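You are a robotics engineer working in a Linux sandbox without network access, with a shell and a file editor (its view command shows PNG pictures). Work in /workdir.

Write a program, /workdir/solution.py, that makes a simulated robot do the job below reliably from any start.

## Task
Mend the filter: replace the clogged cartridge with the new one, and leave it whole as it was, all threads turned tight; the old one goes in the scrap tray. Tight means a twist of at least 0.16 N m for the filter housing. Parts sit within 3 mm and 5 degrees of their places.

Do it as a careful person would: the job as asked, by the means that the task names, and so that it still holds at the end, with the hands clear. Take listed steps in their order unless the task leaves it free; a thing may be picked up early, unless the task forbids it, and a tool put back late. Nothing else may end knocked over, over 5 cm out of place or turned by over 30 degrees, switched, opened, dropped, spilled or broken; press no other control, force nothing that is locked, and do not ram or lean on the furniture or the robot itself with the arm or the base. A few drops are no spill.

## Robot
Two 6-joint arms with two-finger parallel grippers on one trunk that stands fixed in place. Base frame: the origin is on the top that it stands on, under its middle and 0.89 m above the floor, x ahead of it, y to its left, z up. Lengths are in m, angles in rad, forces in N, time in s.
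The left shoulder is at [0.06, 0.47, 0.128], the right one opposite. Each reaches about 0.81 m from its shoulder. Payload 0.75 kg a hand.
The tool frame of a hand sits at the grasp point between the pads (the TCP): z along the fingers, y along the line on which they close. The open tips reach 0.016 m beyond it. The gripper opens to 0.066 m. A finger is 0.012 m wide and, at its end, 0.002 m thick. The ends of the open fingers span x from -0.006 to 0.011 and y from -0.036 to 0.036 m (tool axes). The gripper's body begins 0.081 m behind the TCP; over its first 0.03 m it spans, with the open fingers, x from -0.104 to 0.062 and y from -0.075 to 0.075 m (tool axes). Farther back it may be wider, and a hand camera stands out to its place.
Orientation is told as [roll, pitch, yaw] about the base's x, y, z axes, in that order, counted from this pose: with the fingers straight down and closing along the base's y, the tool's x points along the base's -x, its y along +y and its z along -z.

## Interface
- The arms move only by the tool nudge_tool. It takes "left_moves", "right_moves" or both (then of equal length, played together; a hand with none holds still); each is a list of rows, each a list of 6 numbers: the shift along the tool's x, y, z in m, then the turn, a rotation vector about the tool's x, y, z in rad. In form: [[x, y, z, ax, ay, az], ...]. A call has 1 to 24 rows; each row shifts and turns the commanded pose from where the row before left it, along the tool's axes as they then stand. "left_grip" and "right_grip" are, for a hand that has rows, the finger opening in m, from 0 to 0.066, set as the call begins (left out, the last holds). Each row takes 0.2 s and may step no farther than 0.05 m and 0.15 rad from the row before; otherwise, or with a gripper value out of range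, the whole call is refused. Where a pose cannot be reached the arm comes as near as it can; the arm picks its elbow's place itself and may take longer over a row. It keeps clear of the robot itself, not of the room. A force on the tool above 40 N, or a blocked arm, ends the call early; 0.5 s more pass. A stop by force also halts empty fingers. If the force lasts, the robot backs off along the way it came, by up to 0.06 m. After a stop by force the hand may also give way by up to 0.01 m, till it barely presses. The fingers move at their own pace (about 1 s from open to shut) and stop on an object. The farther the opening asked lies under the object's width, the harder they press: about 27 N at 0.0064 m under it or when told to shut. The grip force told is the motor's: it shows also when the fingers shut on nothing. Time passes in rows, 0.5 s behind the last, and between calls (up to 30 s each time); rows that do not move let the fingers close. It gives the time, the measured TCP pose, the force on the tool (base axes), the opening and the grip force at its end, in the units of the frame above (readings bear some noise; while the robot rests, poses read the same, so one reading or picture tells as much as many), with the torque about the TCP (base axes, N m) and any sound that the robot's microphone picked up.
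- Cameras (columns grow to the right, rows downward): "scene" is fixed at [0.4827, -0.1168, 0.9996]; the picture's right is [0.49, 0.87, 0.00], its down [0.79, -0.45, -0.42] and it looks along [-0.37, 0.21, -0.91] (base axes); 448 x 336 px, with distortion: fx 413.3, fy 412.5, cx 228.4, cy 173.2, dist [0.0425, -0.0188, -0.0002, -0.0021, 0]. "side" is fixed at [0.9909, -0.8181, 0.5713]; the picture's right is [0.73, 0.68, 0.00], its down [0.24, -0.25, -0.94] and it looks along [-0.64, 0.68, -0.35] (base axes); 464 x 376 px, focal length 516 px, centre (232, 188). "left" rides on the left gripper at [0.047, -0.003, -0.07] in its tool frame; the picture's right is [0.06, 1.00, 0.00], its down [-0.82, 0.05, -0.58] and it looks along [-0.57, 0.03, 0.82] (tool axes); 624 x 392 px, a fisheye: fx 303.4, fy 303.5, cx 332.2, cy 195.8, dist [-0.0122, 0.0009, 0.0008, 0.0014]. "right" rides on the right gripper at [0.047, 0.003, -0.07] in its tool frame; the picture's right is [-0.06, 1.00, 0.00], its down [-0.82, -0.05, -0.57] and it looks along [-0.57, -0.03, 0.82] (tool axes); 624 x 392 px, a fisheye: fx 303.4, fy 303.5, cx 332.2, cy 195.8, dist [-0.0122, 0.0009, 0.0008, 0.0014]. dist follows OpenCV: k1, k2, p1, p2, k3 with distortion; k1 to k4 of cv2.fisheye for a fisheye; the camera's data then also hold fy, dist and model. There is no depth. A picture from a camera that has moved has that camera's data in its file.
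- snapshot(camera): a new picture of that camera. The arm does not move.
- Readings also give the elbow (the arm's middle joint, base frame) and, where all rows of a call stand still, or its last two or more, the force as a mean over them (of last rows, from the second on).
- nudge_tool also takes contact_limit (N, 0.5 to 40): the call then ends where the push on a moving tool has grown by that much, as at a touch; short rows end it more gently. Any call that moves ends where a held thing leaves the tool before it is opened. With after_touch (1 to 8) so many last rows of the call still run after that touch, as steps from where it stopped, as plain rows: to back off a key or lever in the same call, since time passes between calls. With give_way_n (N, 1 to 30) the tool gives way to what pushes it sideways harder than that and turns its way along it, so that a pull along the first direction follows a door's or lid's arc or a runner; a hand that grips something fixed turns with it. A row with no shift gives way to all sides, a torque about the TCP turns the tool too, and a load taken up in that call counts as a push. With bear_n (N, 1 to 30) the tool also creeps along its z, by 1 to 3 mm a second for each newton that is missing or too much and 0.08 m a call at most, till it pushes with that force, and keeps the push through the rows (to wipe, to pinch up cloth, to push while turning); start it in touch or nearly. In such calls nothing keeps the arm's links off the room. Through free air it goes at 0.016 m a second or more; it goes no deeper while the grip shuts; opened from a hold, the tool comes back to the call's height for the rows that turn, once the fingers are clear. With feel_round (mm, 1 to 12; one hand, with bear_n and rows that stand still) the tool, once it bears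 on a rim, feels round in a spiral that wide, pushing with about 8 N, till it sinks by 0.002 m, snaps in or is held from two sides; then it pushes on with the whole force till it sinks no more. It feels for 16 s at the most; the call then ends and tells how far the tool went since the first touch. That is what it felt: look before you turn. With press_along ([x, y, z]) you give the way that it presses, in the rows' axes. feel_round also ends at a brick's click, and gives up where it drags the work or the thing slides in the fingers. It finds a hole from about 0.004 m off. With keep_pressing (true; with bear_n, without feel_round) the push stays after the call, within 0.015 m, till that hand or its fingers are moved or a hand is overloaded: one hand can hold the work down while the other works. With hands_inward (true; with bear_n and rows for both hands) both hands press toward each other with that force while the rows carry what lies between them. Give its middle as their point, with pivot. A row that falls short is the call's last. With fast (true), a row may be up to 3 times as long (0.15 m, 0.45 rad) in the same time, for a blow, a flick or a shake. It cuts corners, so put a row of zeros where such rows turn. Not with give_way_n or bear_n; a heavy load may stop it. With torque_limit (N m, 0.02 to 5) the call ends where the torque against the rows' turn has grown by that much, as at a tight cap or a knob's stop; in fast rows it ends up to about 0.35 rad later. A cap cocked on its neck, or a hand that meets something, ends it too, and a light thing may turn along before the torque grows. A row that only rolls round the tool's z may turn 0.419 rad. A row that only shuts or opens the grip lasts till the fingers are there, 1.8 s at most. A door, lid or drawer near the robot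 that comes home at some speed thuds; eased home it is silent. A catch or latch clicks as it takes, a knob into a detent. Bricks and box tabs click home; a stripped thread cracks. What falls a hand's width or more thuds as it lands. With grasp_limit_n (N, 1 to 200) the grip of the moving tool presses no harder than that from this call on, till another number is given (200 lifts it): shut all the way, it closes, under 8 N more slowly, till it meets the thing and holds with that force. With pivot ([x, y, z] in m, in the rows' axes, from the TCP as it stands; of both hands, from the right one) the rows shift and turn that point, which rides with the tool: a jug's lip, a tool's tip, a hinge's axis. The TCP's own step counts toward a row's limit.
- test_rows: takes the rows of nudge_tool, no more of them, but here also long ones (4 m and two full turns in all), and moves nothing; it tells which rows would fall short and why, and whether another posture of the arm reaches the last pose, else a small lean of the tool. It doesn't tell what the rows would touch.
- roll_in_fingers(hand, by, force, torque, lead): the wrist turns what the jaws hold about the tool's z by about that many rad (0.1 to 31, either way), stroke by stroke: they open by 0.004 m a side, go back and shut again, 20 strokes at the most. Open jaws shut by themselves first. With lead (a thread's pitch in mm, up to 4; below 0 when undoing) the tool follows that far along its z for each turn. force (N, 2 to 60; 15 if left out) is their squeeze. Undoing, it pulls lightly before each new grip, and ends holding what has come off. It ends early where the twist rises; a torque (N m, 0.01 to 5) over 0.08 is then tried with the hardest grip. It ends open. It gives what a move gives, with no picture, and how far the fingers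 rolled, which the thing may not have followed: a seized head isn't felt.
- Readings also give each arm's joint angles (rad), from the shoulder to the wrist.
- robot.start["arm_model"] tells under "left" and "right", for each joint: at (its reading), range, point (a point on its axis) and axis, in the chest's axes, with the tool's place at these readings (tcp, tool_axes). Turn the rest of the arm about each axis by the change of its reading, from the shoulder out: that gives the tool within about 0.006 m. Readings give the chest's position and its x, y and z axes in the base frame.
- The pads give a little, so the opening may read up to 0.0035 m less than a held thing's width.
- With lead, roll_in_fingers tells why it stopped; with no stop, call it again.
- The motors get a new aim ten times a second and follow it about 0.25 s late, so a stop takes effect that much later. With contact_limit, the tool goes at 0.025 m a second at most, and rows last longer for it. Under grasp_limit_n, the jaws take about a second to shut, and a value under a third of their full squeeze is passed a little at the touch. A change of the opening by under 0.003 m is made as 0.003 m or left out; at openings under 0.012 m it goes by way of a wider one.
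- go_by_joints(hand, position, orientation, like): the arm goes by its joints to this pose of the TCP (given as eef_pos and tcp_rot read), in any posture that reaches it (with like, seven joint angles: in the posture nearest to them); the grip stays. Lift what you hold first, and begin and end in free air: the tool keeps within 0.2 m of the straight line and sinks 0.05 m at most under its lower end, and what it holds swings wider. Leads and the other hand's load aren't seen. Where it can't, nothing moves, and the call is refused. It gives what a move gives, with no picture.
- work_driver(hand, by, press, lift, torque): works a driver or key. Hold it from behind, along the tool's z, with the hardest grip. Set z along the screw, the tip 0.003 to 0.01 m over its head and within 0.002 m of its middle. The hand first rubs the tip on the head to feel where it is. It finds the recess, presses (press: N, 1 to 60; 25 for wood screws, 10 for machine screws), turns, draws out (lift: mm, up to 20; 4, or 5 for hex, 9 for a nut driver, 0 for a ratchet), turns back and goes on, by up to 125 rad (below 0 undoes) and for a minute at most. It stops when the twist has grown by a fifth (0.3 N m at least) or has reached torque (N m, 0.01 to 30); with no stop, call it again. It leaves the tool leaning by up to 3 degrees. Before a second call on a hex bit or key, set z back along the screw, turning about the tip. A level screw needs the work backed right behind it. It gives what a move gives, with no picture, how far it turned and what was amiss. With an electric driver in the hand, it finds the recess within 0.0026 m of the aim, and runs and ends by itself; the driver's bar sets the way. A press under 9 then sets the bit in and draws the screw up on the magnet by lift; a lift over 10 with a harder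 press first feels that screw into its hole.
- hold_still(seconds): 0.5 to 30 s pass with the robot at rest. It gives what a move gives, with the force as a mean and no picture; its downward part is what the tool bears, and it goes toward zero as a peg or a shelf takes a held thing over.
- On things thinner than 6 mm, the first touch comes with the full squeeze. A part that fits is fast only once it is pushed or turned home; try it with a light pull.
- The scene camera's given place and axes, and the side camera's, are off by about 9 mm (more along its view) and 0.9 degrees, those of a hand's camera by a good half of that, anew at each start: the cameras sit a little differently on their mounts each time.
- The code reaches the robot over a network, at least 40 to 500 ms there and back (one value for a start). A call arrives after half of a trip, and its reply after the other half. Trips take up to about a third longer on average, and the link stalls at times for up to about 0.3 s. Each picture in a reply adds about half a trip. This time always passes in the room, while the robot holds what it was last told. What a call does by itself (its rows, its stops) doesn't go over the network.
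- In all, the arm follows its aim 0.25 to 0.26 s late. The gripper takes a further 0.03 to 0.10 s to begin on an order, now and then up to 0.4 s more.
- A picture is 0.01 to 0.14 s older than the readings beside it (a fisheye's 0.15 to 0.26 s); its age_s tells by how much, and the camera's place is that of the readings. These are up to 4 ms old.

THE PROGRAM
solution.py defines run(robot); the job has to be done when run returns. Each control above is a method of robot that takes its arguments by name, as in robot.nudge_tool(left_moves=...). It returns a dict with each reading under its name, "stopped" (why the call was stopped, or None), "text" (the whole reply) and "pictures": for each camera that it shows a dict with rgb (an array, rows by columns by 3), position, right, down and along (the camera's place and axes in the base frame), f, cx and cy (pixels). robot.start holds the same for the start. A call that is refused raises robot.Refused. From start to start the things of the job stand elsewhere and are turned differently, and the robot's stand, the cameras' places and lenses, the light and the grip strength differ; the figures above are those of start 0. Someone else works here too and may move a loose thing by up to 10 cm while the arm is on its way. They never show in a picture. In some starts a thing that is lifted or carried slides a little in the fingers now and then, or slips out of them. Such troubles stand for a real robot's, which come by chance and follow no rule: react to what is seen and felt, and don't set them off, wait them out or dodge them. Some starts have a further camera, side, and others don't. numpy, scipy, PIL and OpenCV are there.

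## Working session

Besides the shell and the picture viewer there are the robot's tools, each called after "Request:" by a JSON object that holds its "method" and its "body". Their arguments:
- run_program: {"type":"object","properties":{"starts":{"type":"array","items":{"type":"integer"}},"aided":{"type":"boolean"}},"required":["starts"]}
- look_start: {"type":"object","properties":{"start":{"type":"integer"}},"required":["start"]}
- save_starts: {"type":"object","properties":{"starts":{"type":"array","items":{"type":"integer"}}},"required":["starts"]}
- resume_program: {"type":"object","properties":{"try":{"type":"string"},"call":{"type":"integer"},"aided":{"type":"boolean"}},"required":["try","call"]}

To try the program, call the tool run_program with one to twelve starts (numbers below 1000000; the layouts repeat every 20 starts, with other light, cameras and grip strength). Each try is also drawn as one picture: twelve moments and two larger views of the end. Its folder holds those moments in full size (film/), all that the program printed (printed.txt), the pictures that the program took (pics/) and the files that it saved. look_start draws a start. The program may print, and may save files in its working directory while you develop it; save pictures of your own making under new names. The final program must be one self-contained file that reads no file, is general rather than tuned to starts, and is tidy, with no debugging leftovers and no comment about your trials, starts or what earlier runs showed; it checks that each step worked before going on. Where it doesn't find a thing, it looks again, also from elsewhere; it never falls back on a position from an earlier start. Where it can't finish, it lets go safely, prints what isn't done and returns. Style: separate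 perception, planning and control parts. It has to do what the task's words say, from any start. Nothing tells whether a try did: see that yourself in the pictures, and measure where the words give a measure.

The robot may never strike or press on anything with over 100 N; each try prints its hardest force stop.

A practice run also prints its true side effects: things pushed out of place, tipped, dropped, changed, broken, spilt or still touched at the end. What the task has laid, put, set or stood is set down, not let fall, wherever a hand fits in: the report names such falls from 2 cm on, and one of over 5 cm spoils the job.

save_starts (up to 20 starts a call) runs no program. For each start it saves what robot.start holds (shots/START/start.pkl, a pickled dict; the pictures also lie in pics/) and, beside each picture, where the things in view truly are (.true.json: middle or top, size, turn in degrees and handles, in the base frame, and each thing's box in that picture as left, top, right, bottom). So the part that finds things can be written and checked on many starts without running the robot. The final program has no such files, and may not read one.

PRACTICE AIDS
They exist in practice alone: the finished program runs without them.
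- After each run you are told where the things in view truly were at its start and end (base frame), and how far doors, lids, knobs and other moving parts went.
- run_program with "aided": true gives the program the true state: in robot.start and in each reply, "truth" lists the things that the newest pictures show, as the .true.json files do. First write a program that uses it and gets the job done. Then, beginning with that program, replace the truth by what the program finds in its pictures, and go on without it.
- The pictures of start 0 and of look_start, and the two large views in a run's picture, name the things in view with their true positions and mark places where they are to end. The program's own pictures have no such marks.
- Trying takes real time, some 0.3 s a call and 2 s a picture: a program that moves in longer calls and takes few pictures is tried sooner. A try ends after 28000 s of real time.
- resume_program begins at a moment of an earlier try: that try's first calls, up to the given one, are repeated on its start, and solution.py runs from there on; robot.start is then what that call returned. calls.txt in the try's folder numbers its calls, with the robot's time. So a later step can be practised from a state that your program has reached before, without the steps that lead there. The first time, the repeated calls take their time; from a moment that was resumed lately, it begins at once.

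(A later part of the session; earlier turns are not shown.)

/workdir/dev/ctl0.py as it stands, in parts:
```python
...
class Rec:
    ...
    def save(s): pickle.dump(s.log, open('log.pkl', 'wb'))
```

View /workdir/v/m1.png

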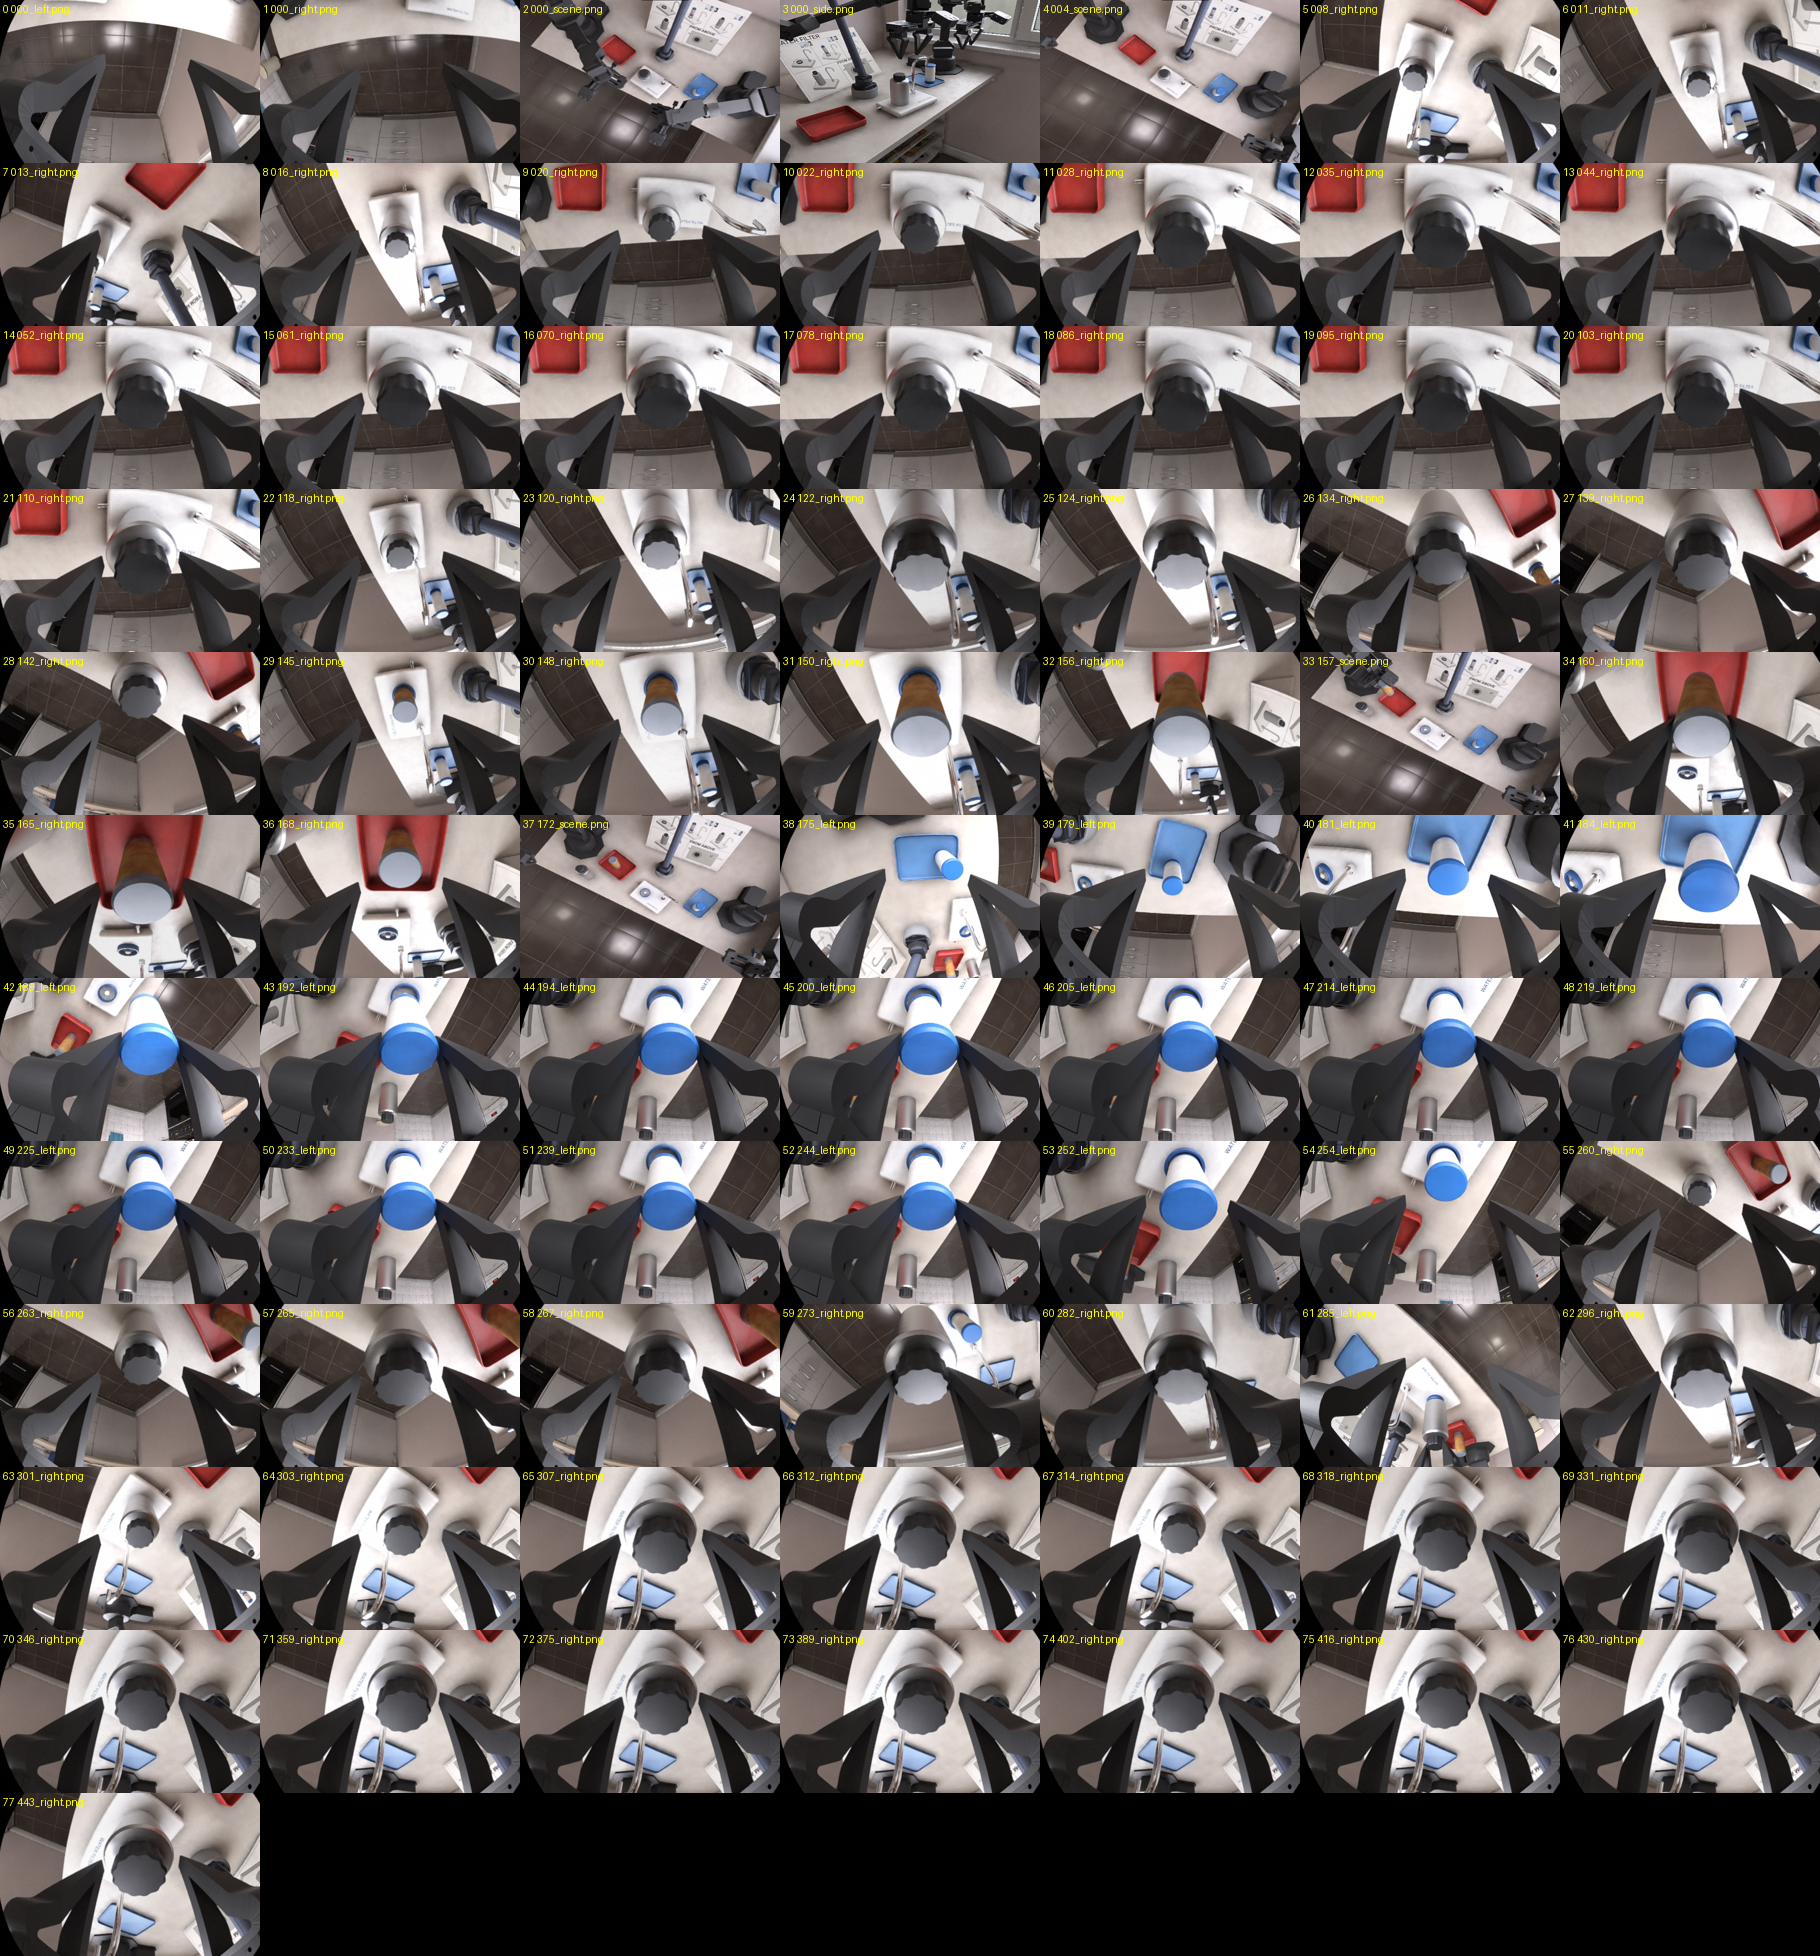

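View /workdir/v/m2.png

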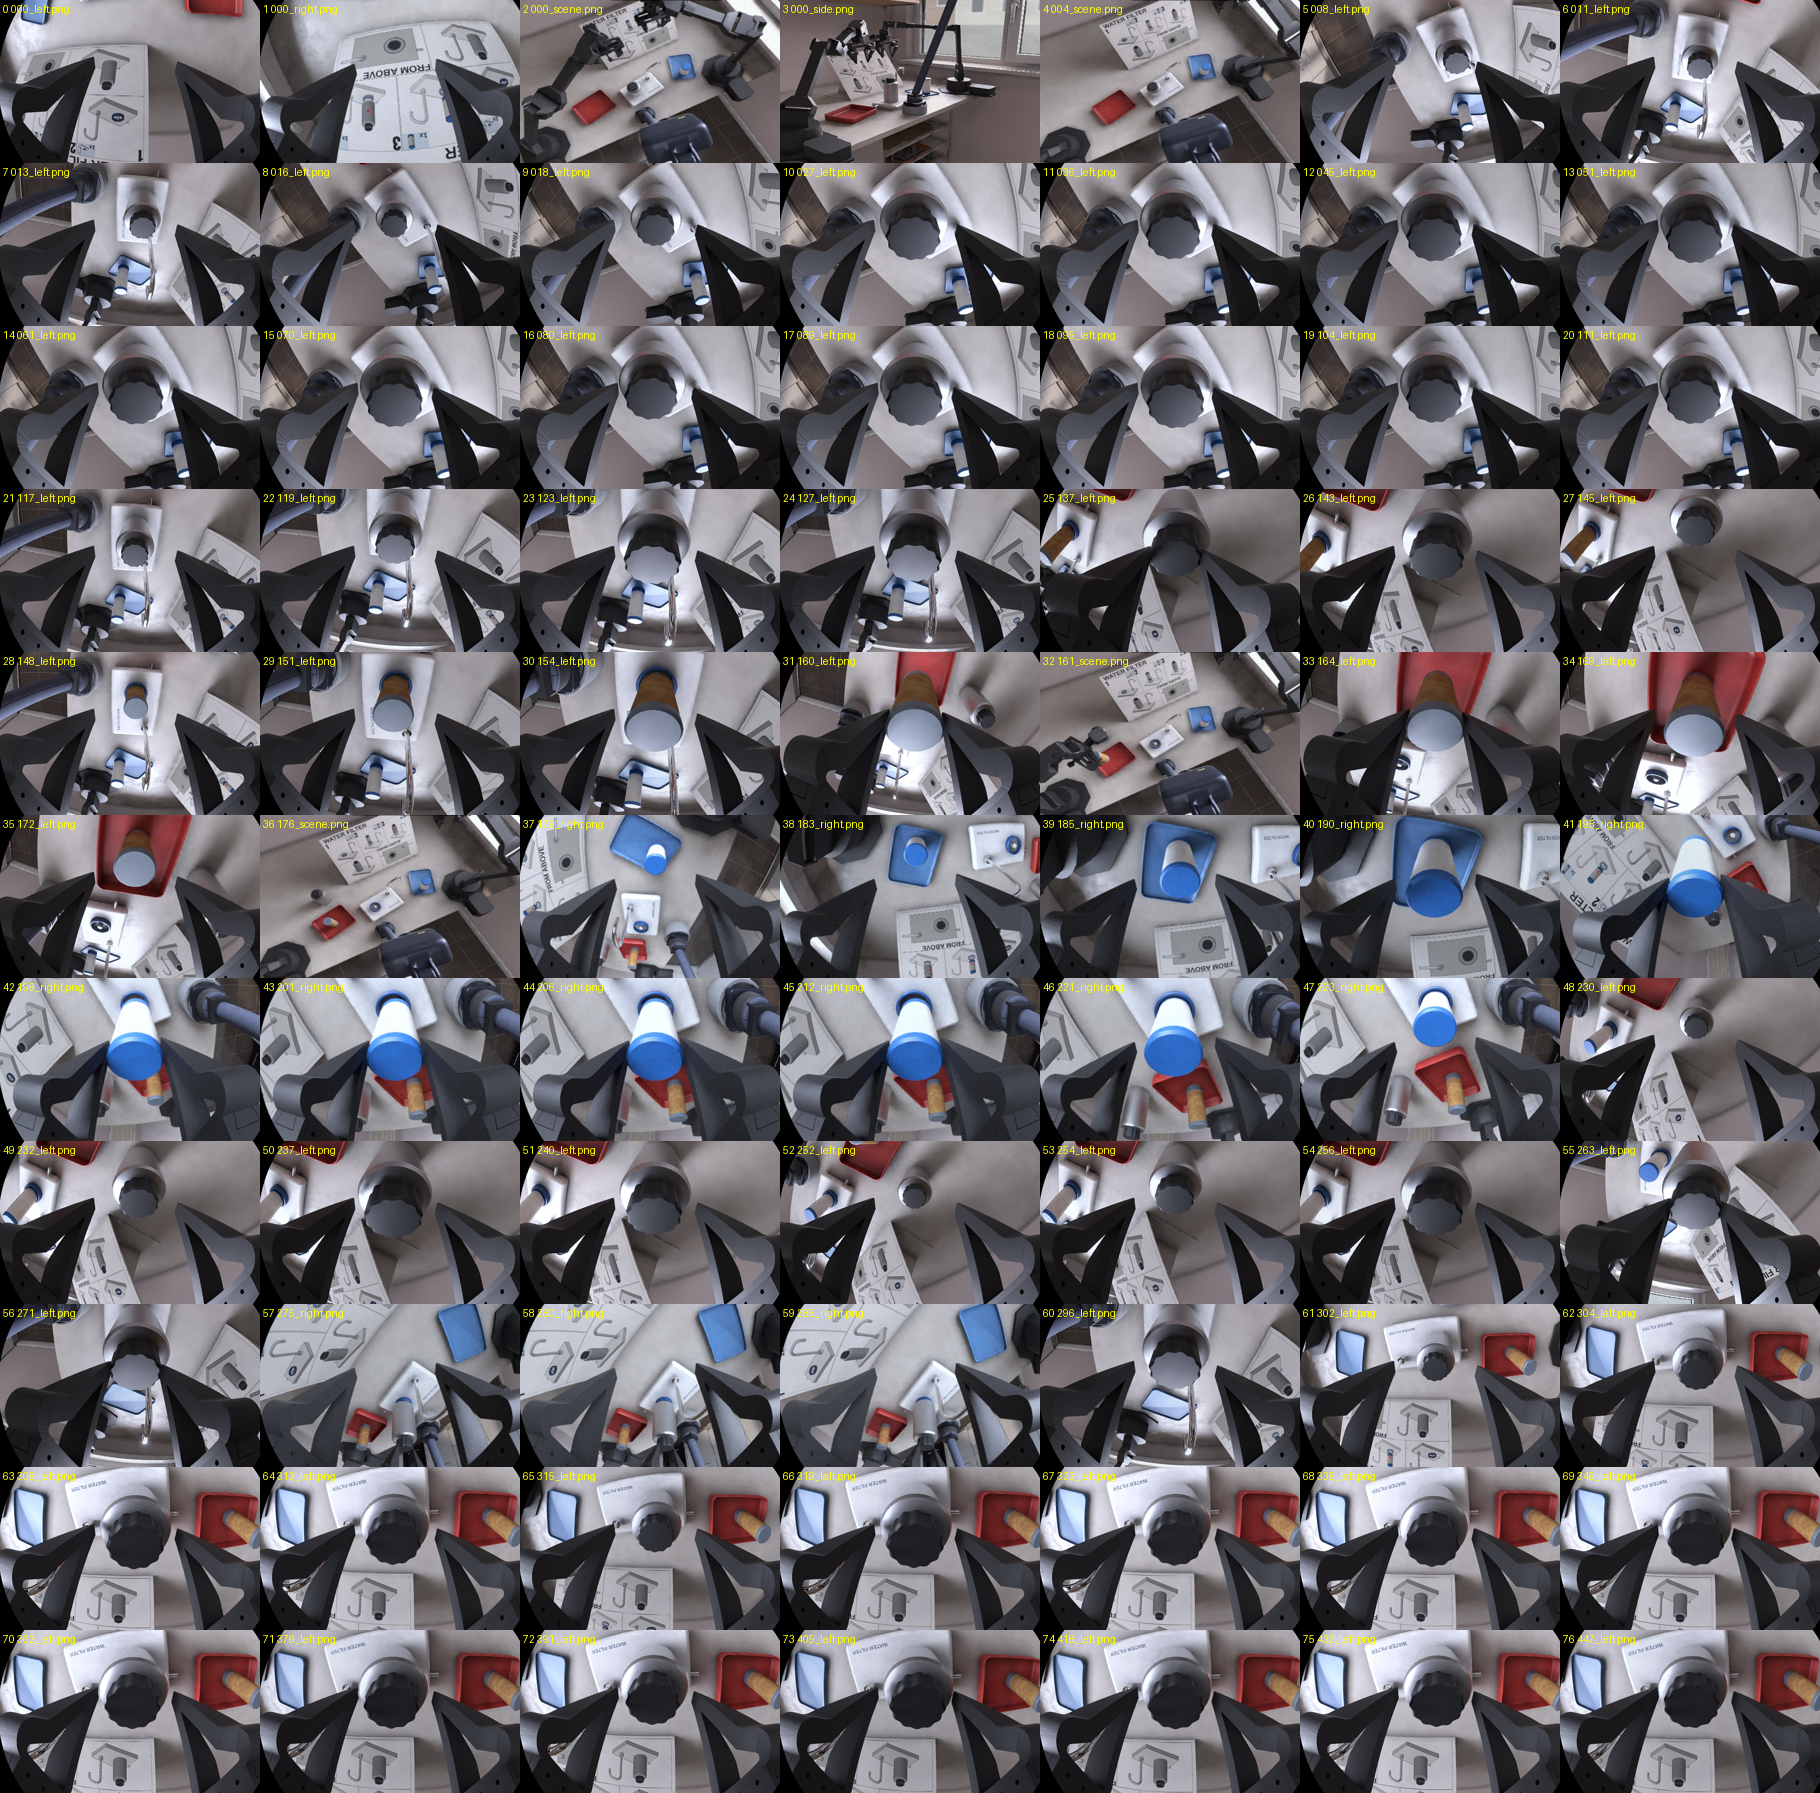

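View /workdir/v/m3.png

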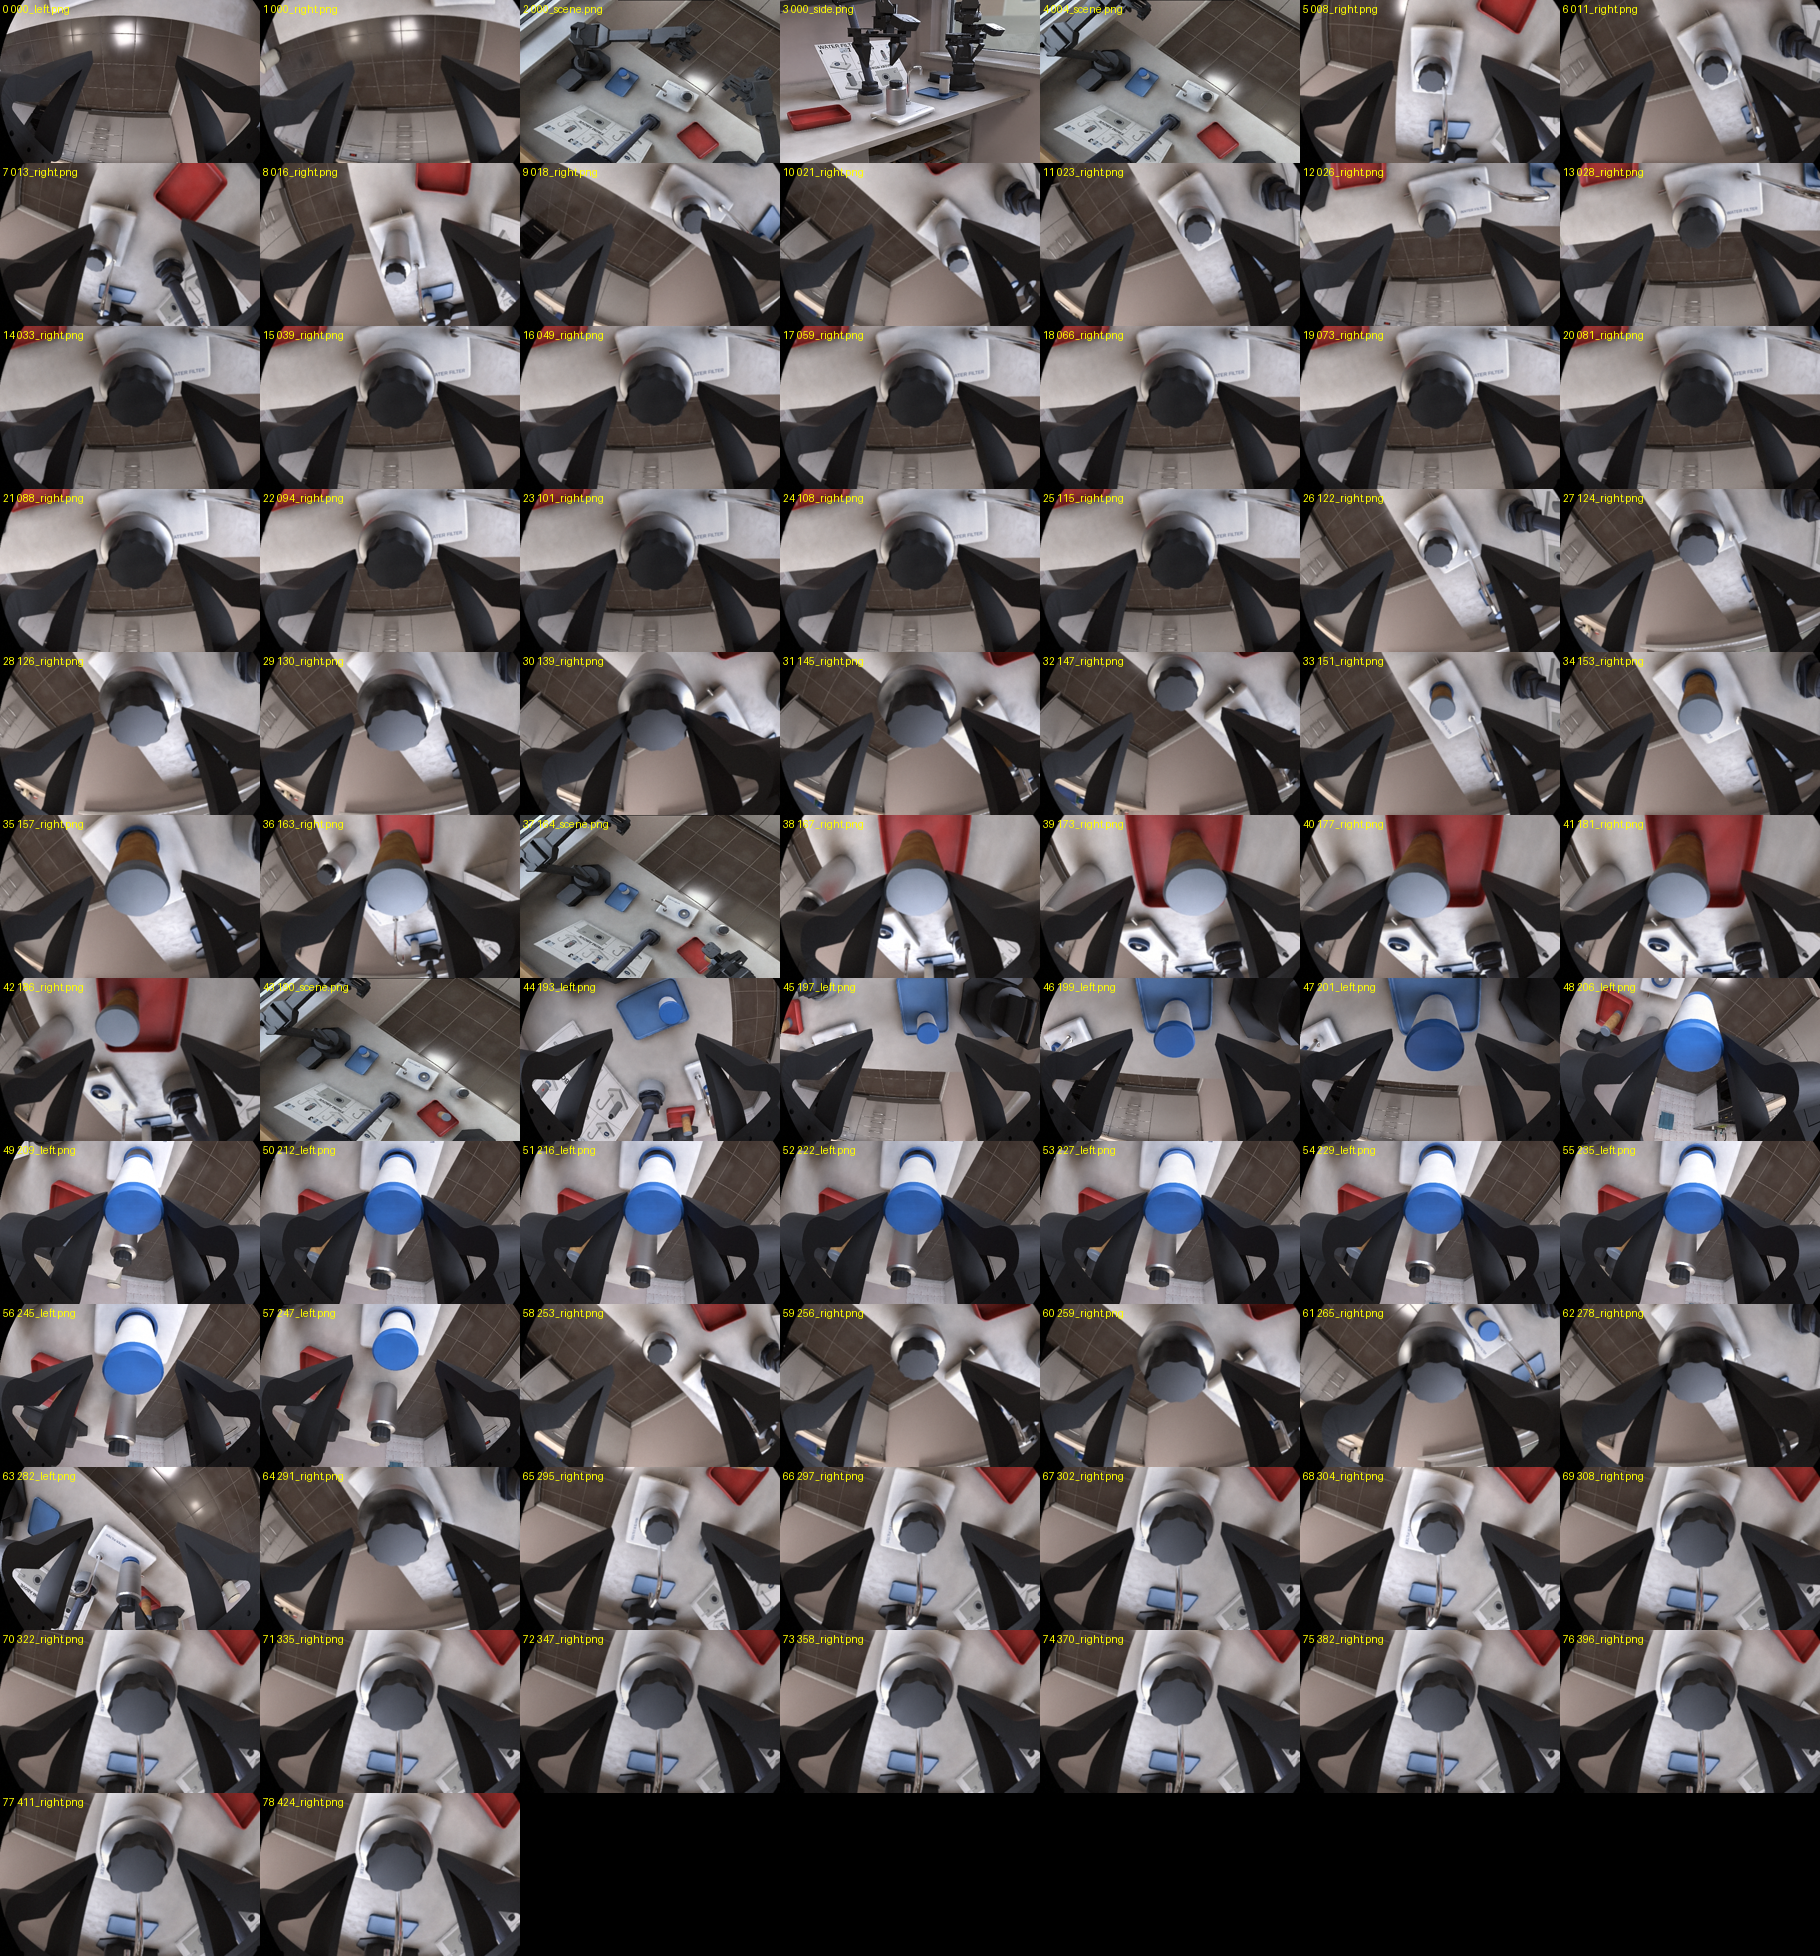

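View /workdir/v/m4.png

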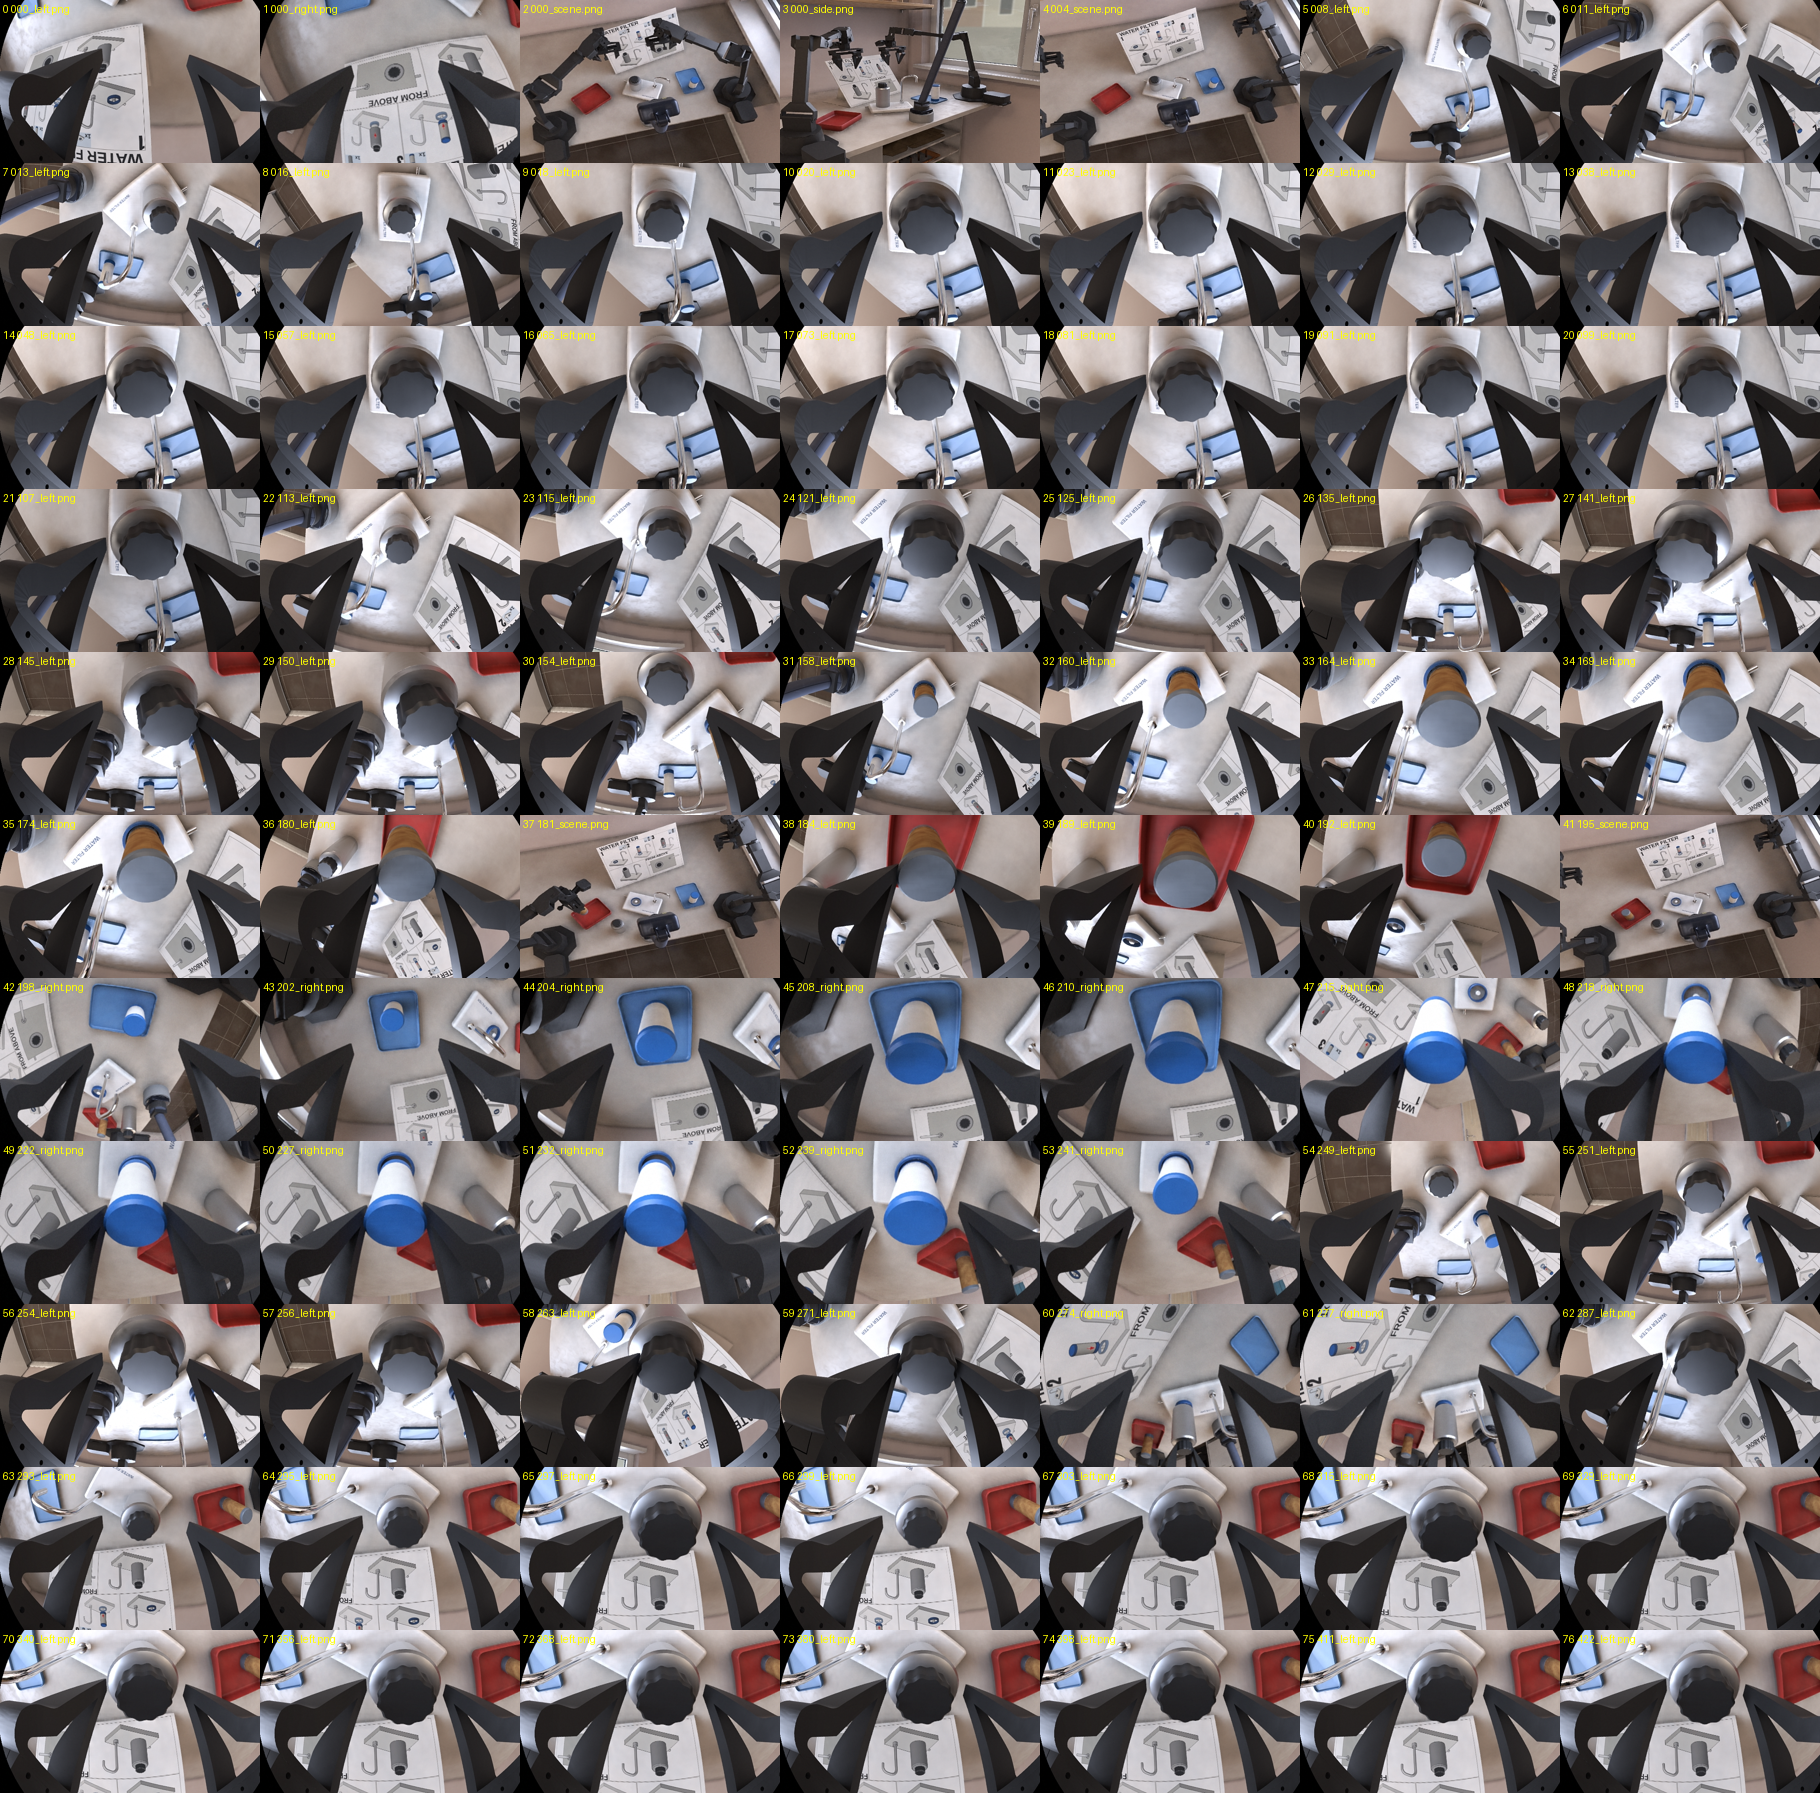

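```bash
cd /workdir && python3 - <<'E'
import glob
from PIL import Image, ImageDraw
W,H,C=200,126,10
for name,runs in (('m5',(852,853,854,855)),('m6',(856,858,859,868))):
    rows=[]
    im=Image.new('RGB',(W*C,H*4*len(runs)))
    for r,run in enumerate(runs):
        fs=sorted(glob.glob(f'runs/057_start{run}/pics/*.png'))
        fs=fs[-53:-13]
        for i,f in enumerate(fs):
            p=Image.open(f).resize((W,H)); ImageDraw.Draw(p).text((3,3),f"{run} {f.split('/')[-1]}",fill='yellow'); im.paste(p,(i%C*W,(r*4+i//C)*H))
    im.save(f'v/{name}.png')
E
tail -14 runs/057_start856/calls.txt
cat > solution.py <<'E'
import numpy as np
from scipy.spatial.transform import Rotation
def run(robot):
    side = "right"
    def tz(r):
        rot = Rotation.from_euler("xyz", r[side + "_tcp_rot"]).as_matrix() @ np.diag([-1.0, 1.0, -1.0])
        return round(float(np.array(r[side + "_ft_torque"]) @ rot[:, 2]), 3), r[side + "_joint angles"][6], r[side + "_finger_gap"]
    def roll(a, **k):
        return tz(robot.nudge_tool(**{side + "_moves": [[0, 0, 0, 0, 0, a]] + [[0] * 6] * 2}, **k))
    print("at the last turn", tz(robot.start))
    print("undoing", [roll(-0.04) for _ in range(14)])
    roll(0, **{side + "_grip": 0.06})
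    print("free, undoing", [roll(-0.06) for _ in range(3)])
    print("free, tightening", [roll(0.06) for _ in range(4)])
E
```

```text
333 533.0 s nudge_tool
334 534.3 s nudge_tool
335 535.5 s nudge_tool
336 536.7 s nudge_tool
337 537.9 s nudge_tool
338 539.1 s nudge_tool
339 540.2 s nudge_tool
340 542.4 s nudge_tool
341 542.5 s snapshot
342 543.5 s nudge_tool
343 545.7 s nudge_tool
344 547.6 s nudge_tool
345 553.0 s nudge_tool
346 556.6 s nudge_tool
```

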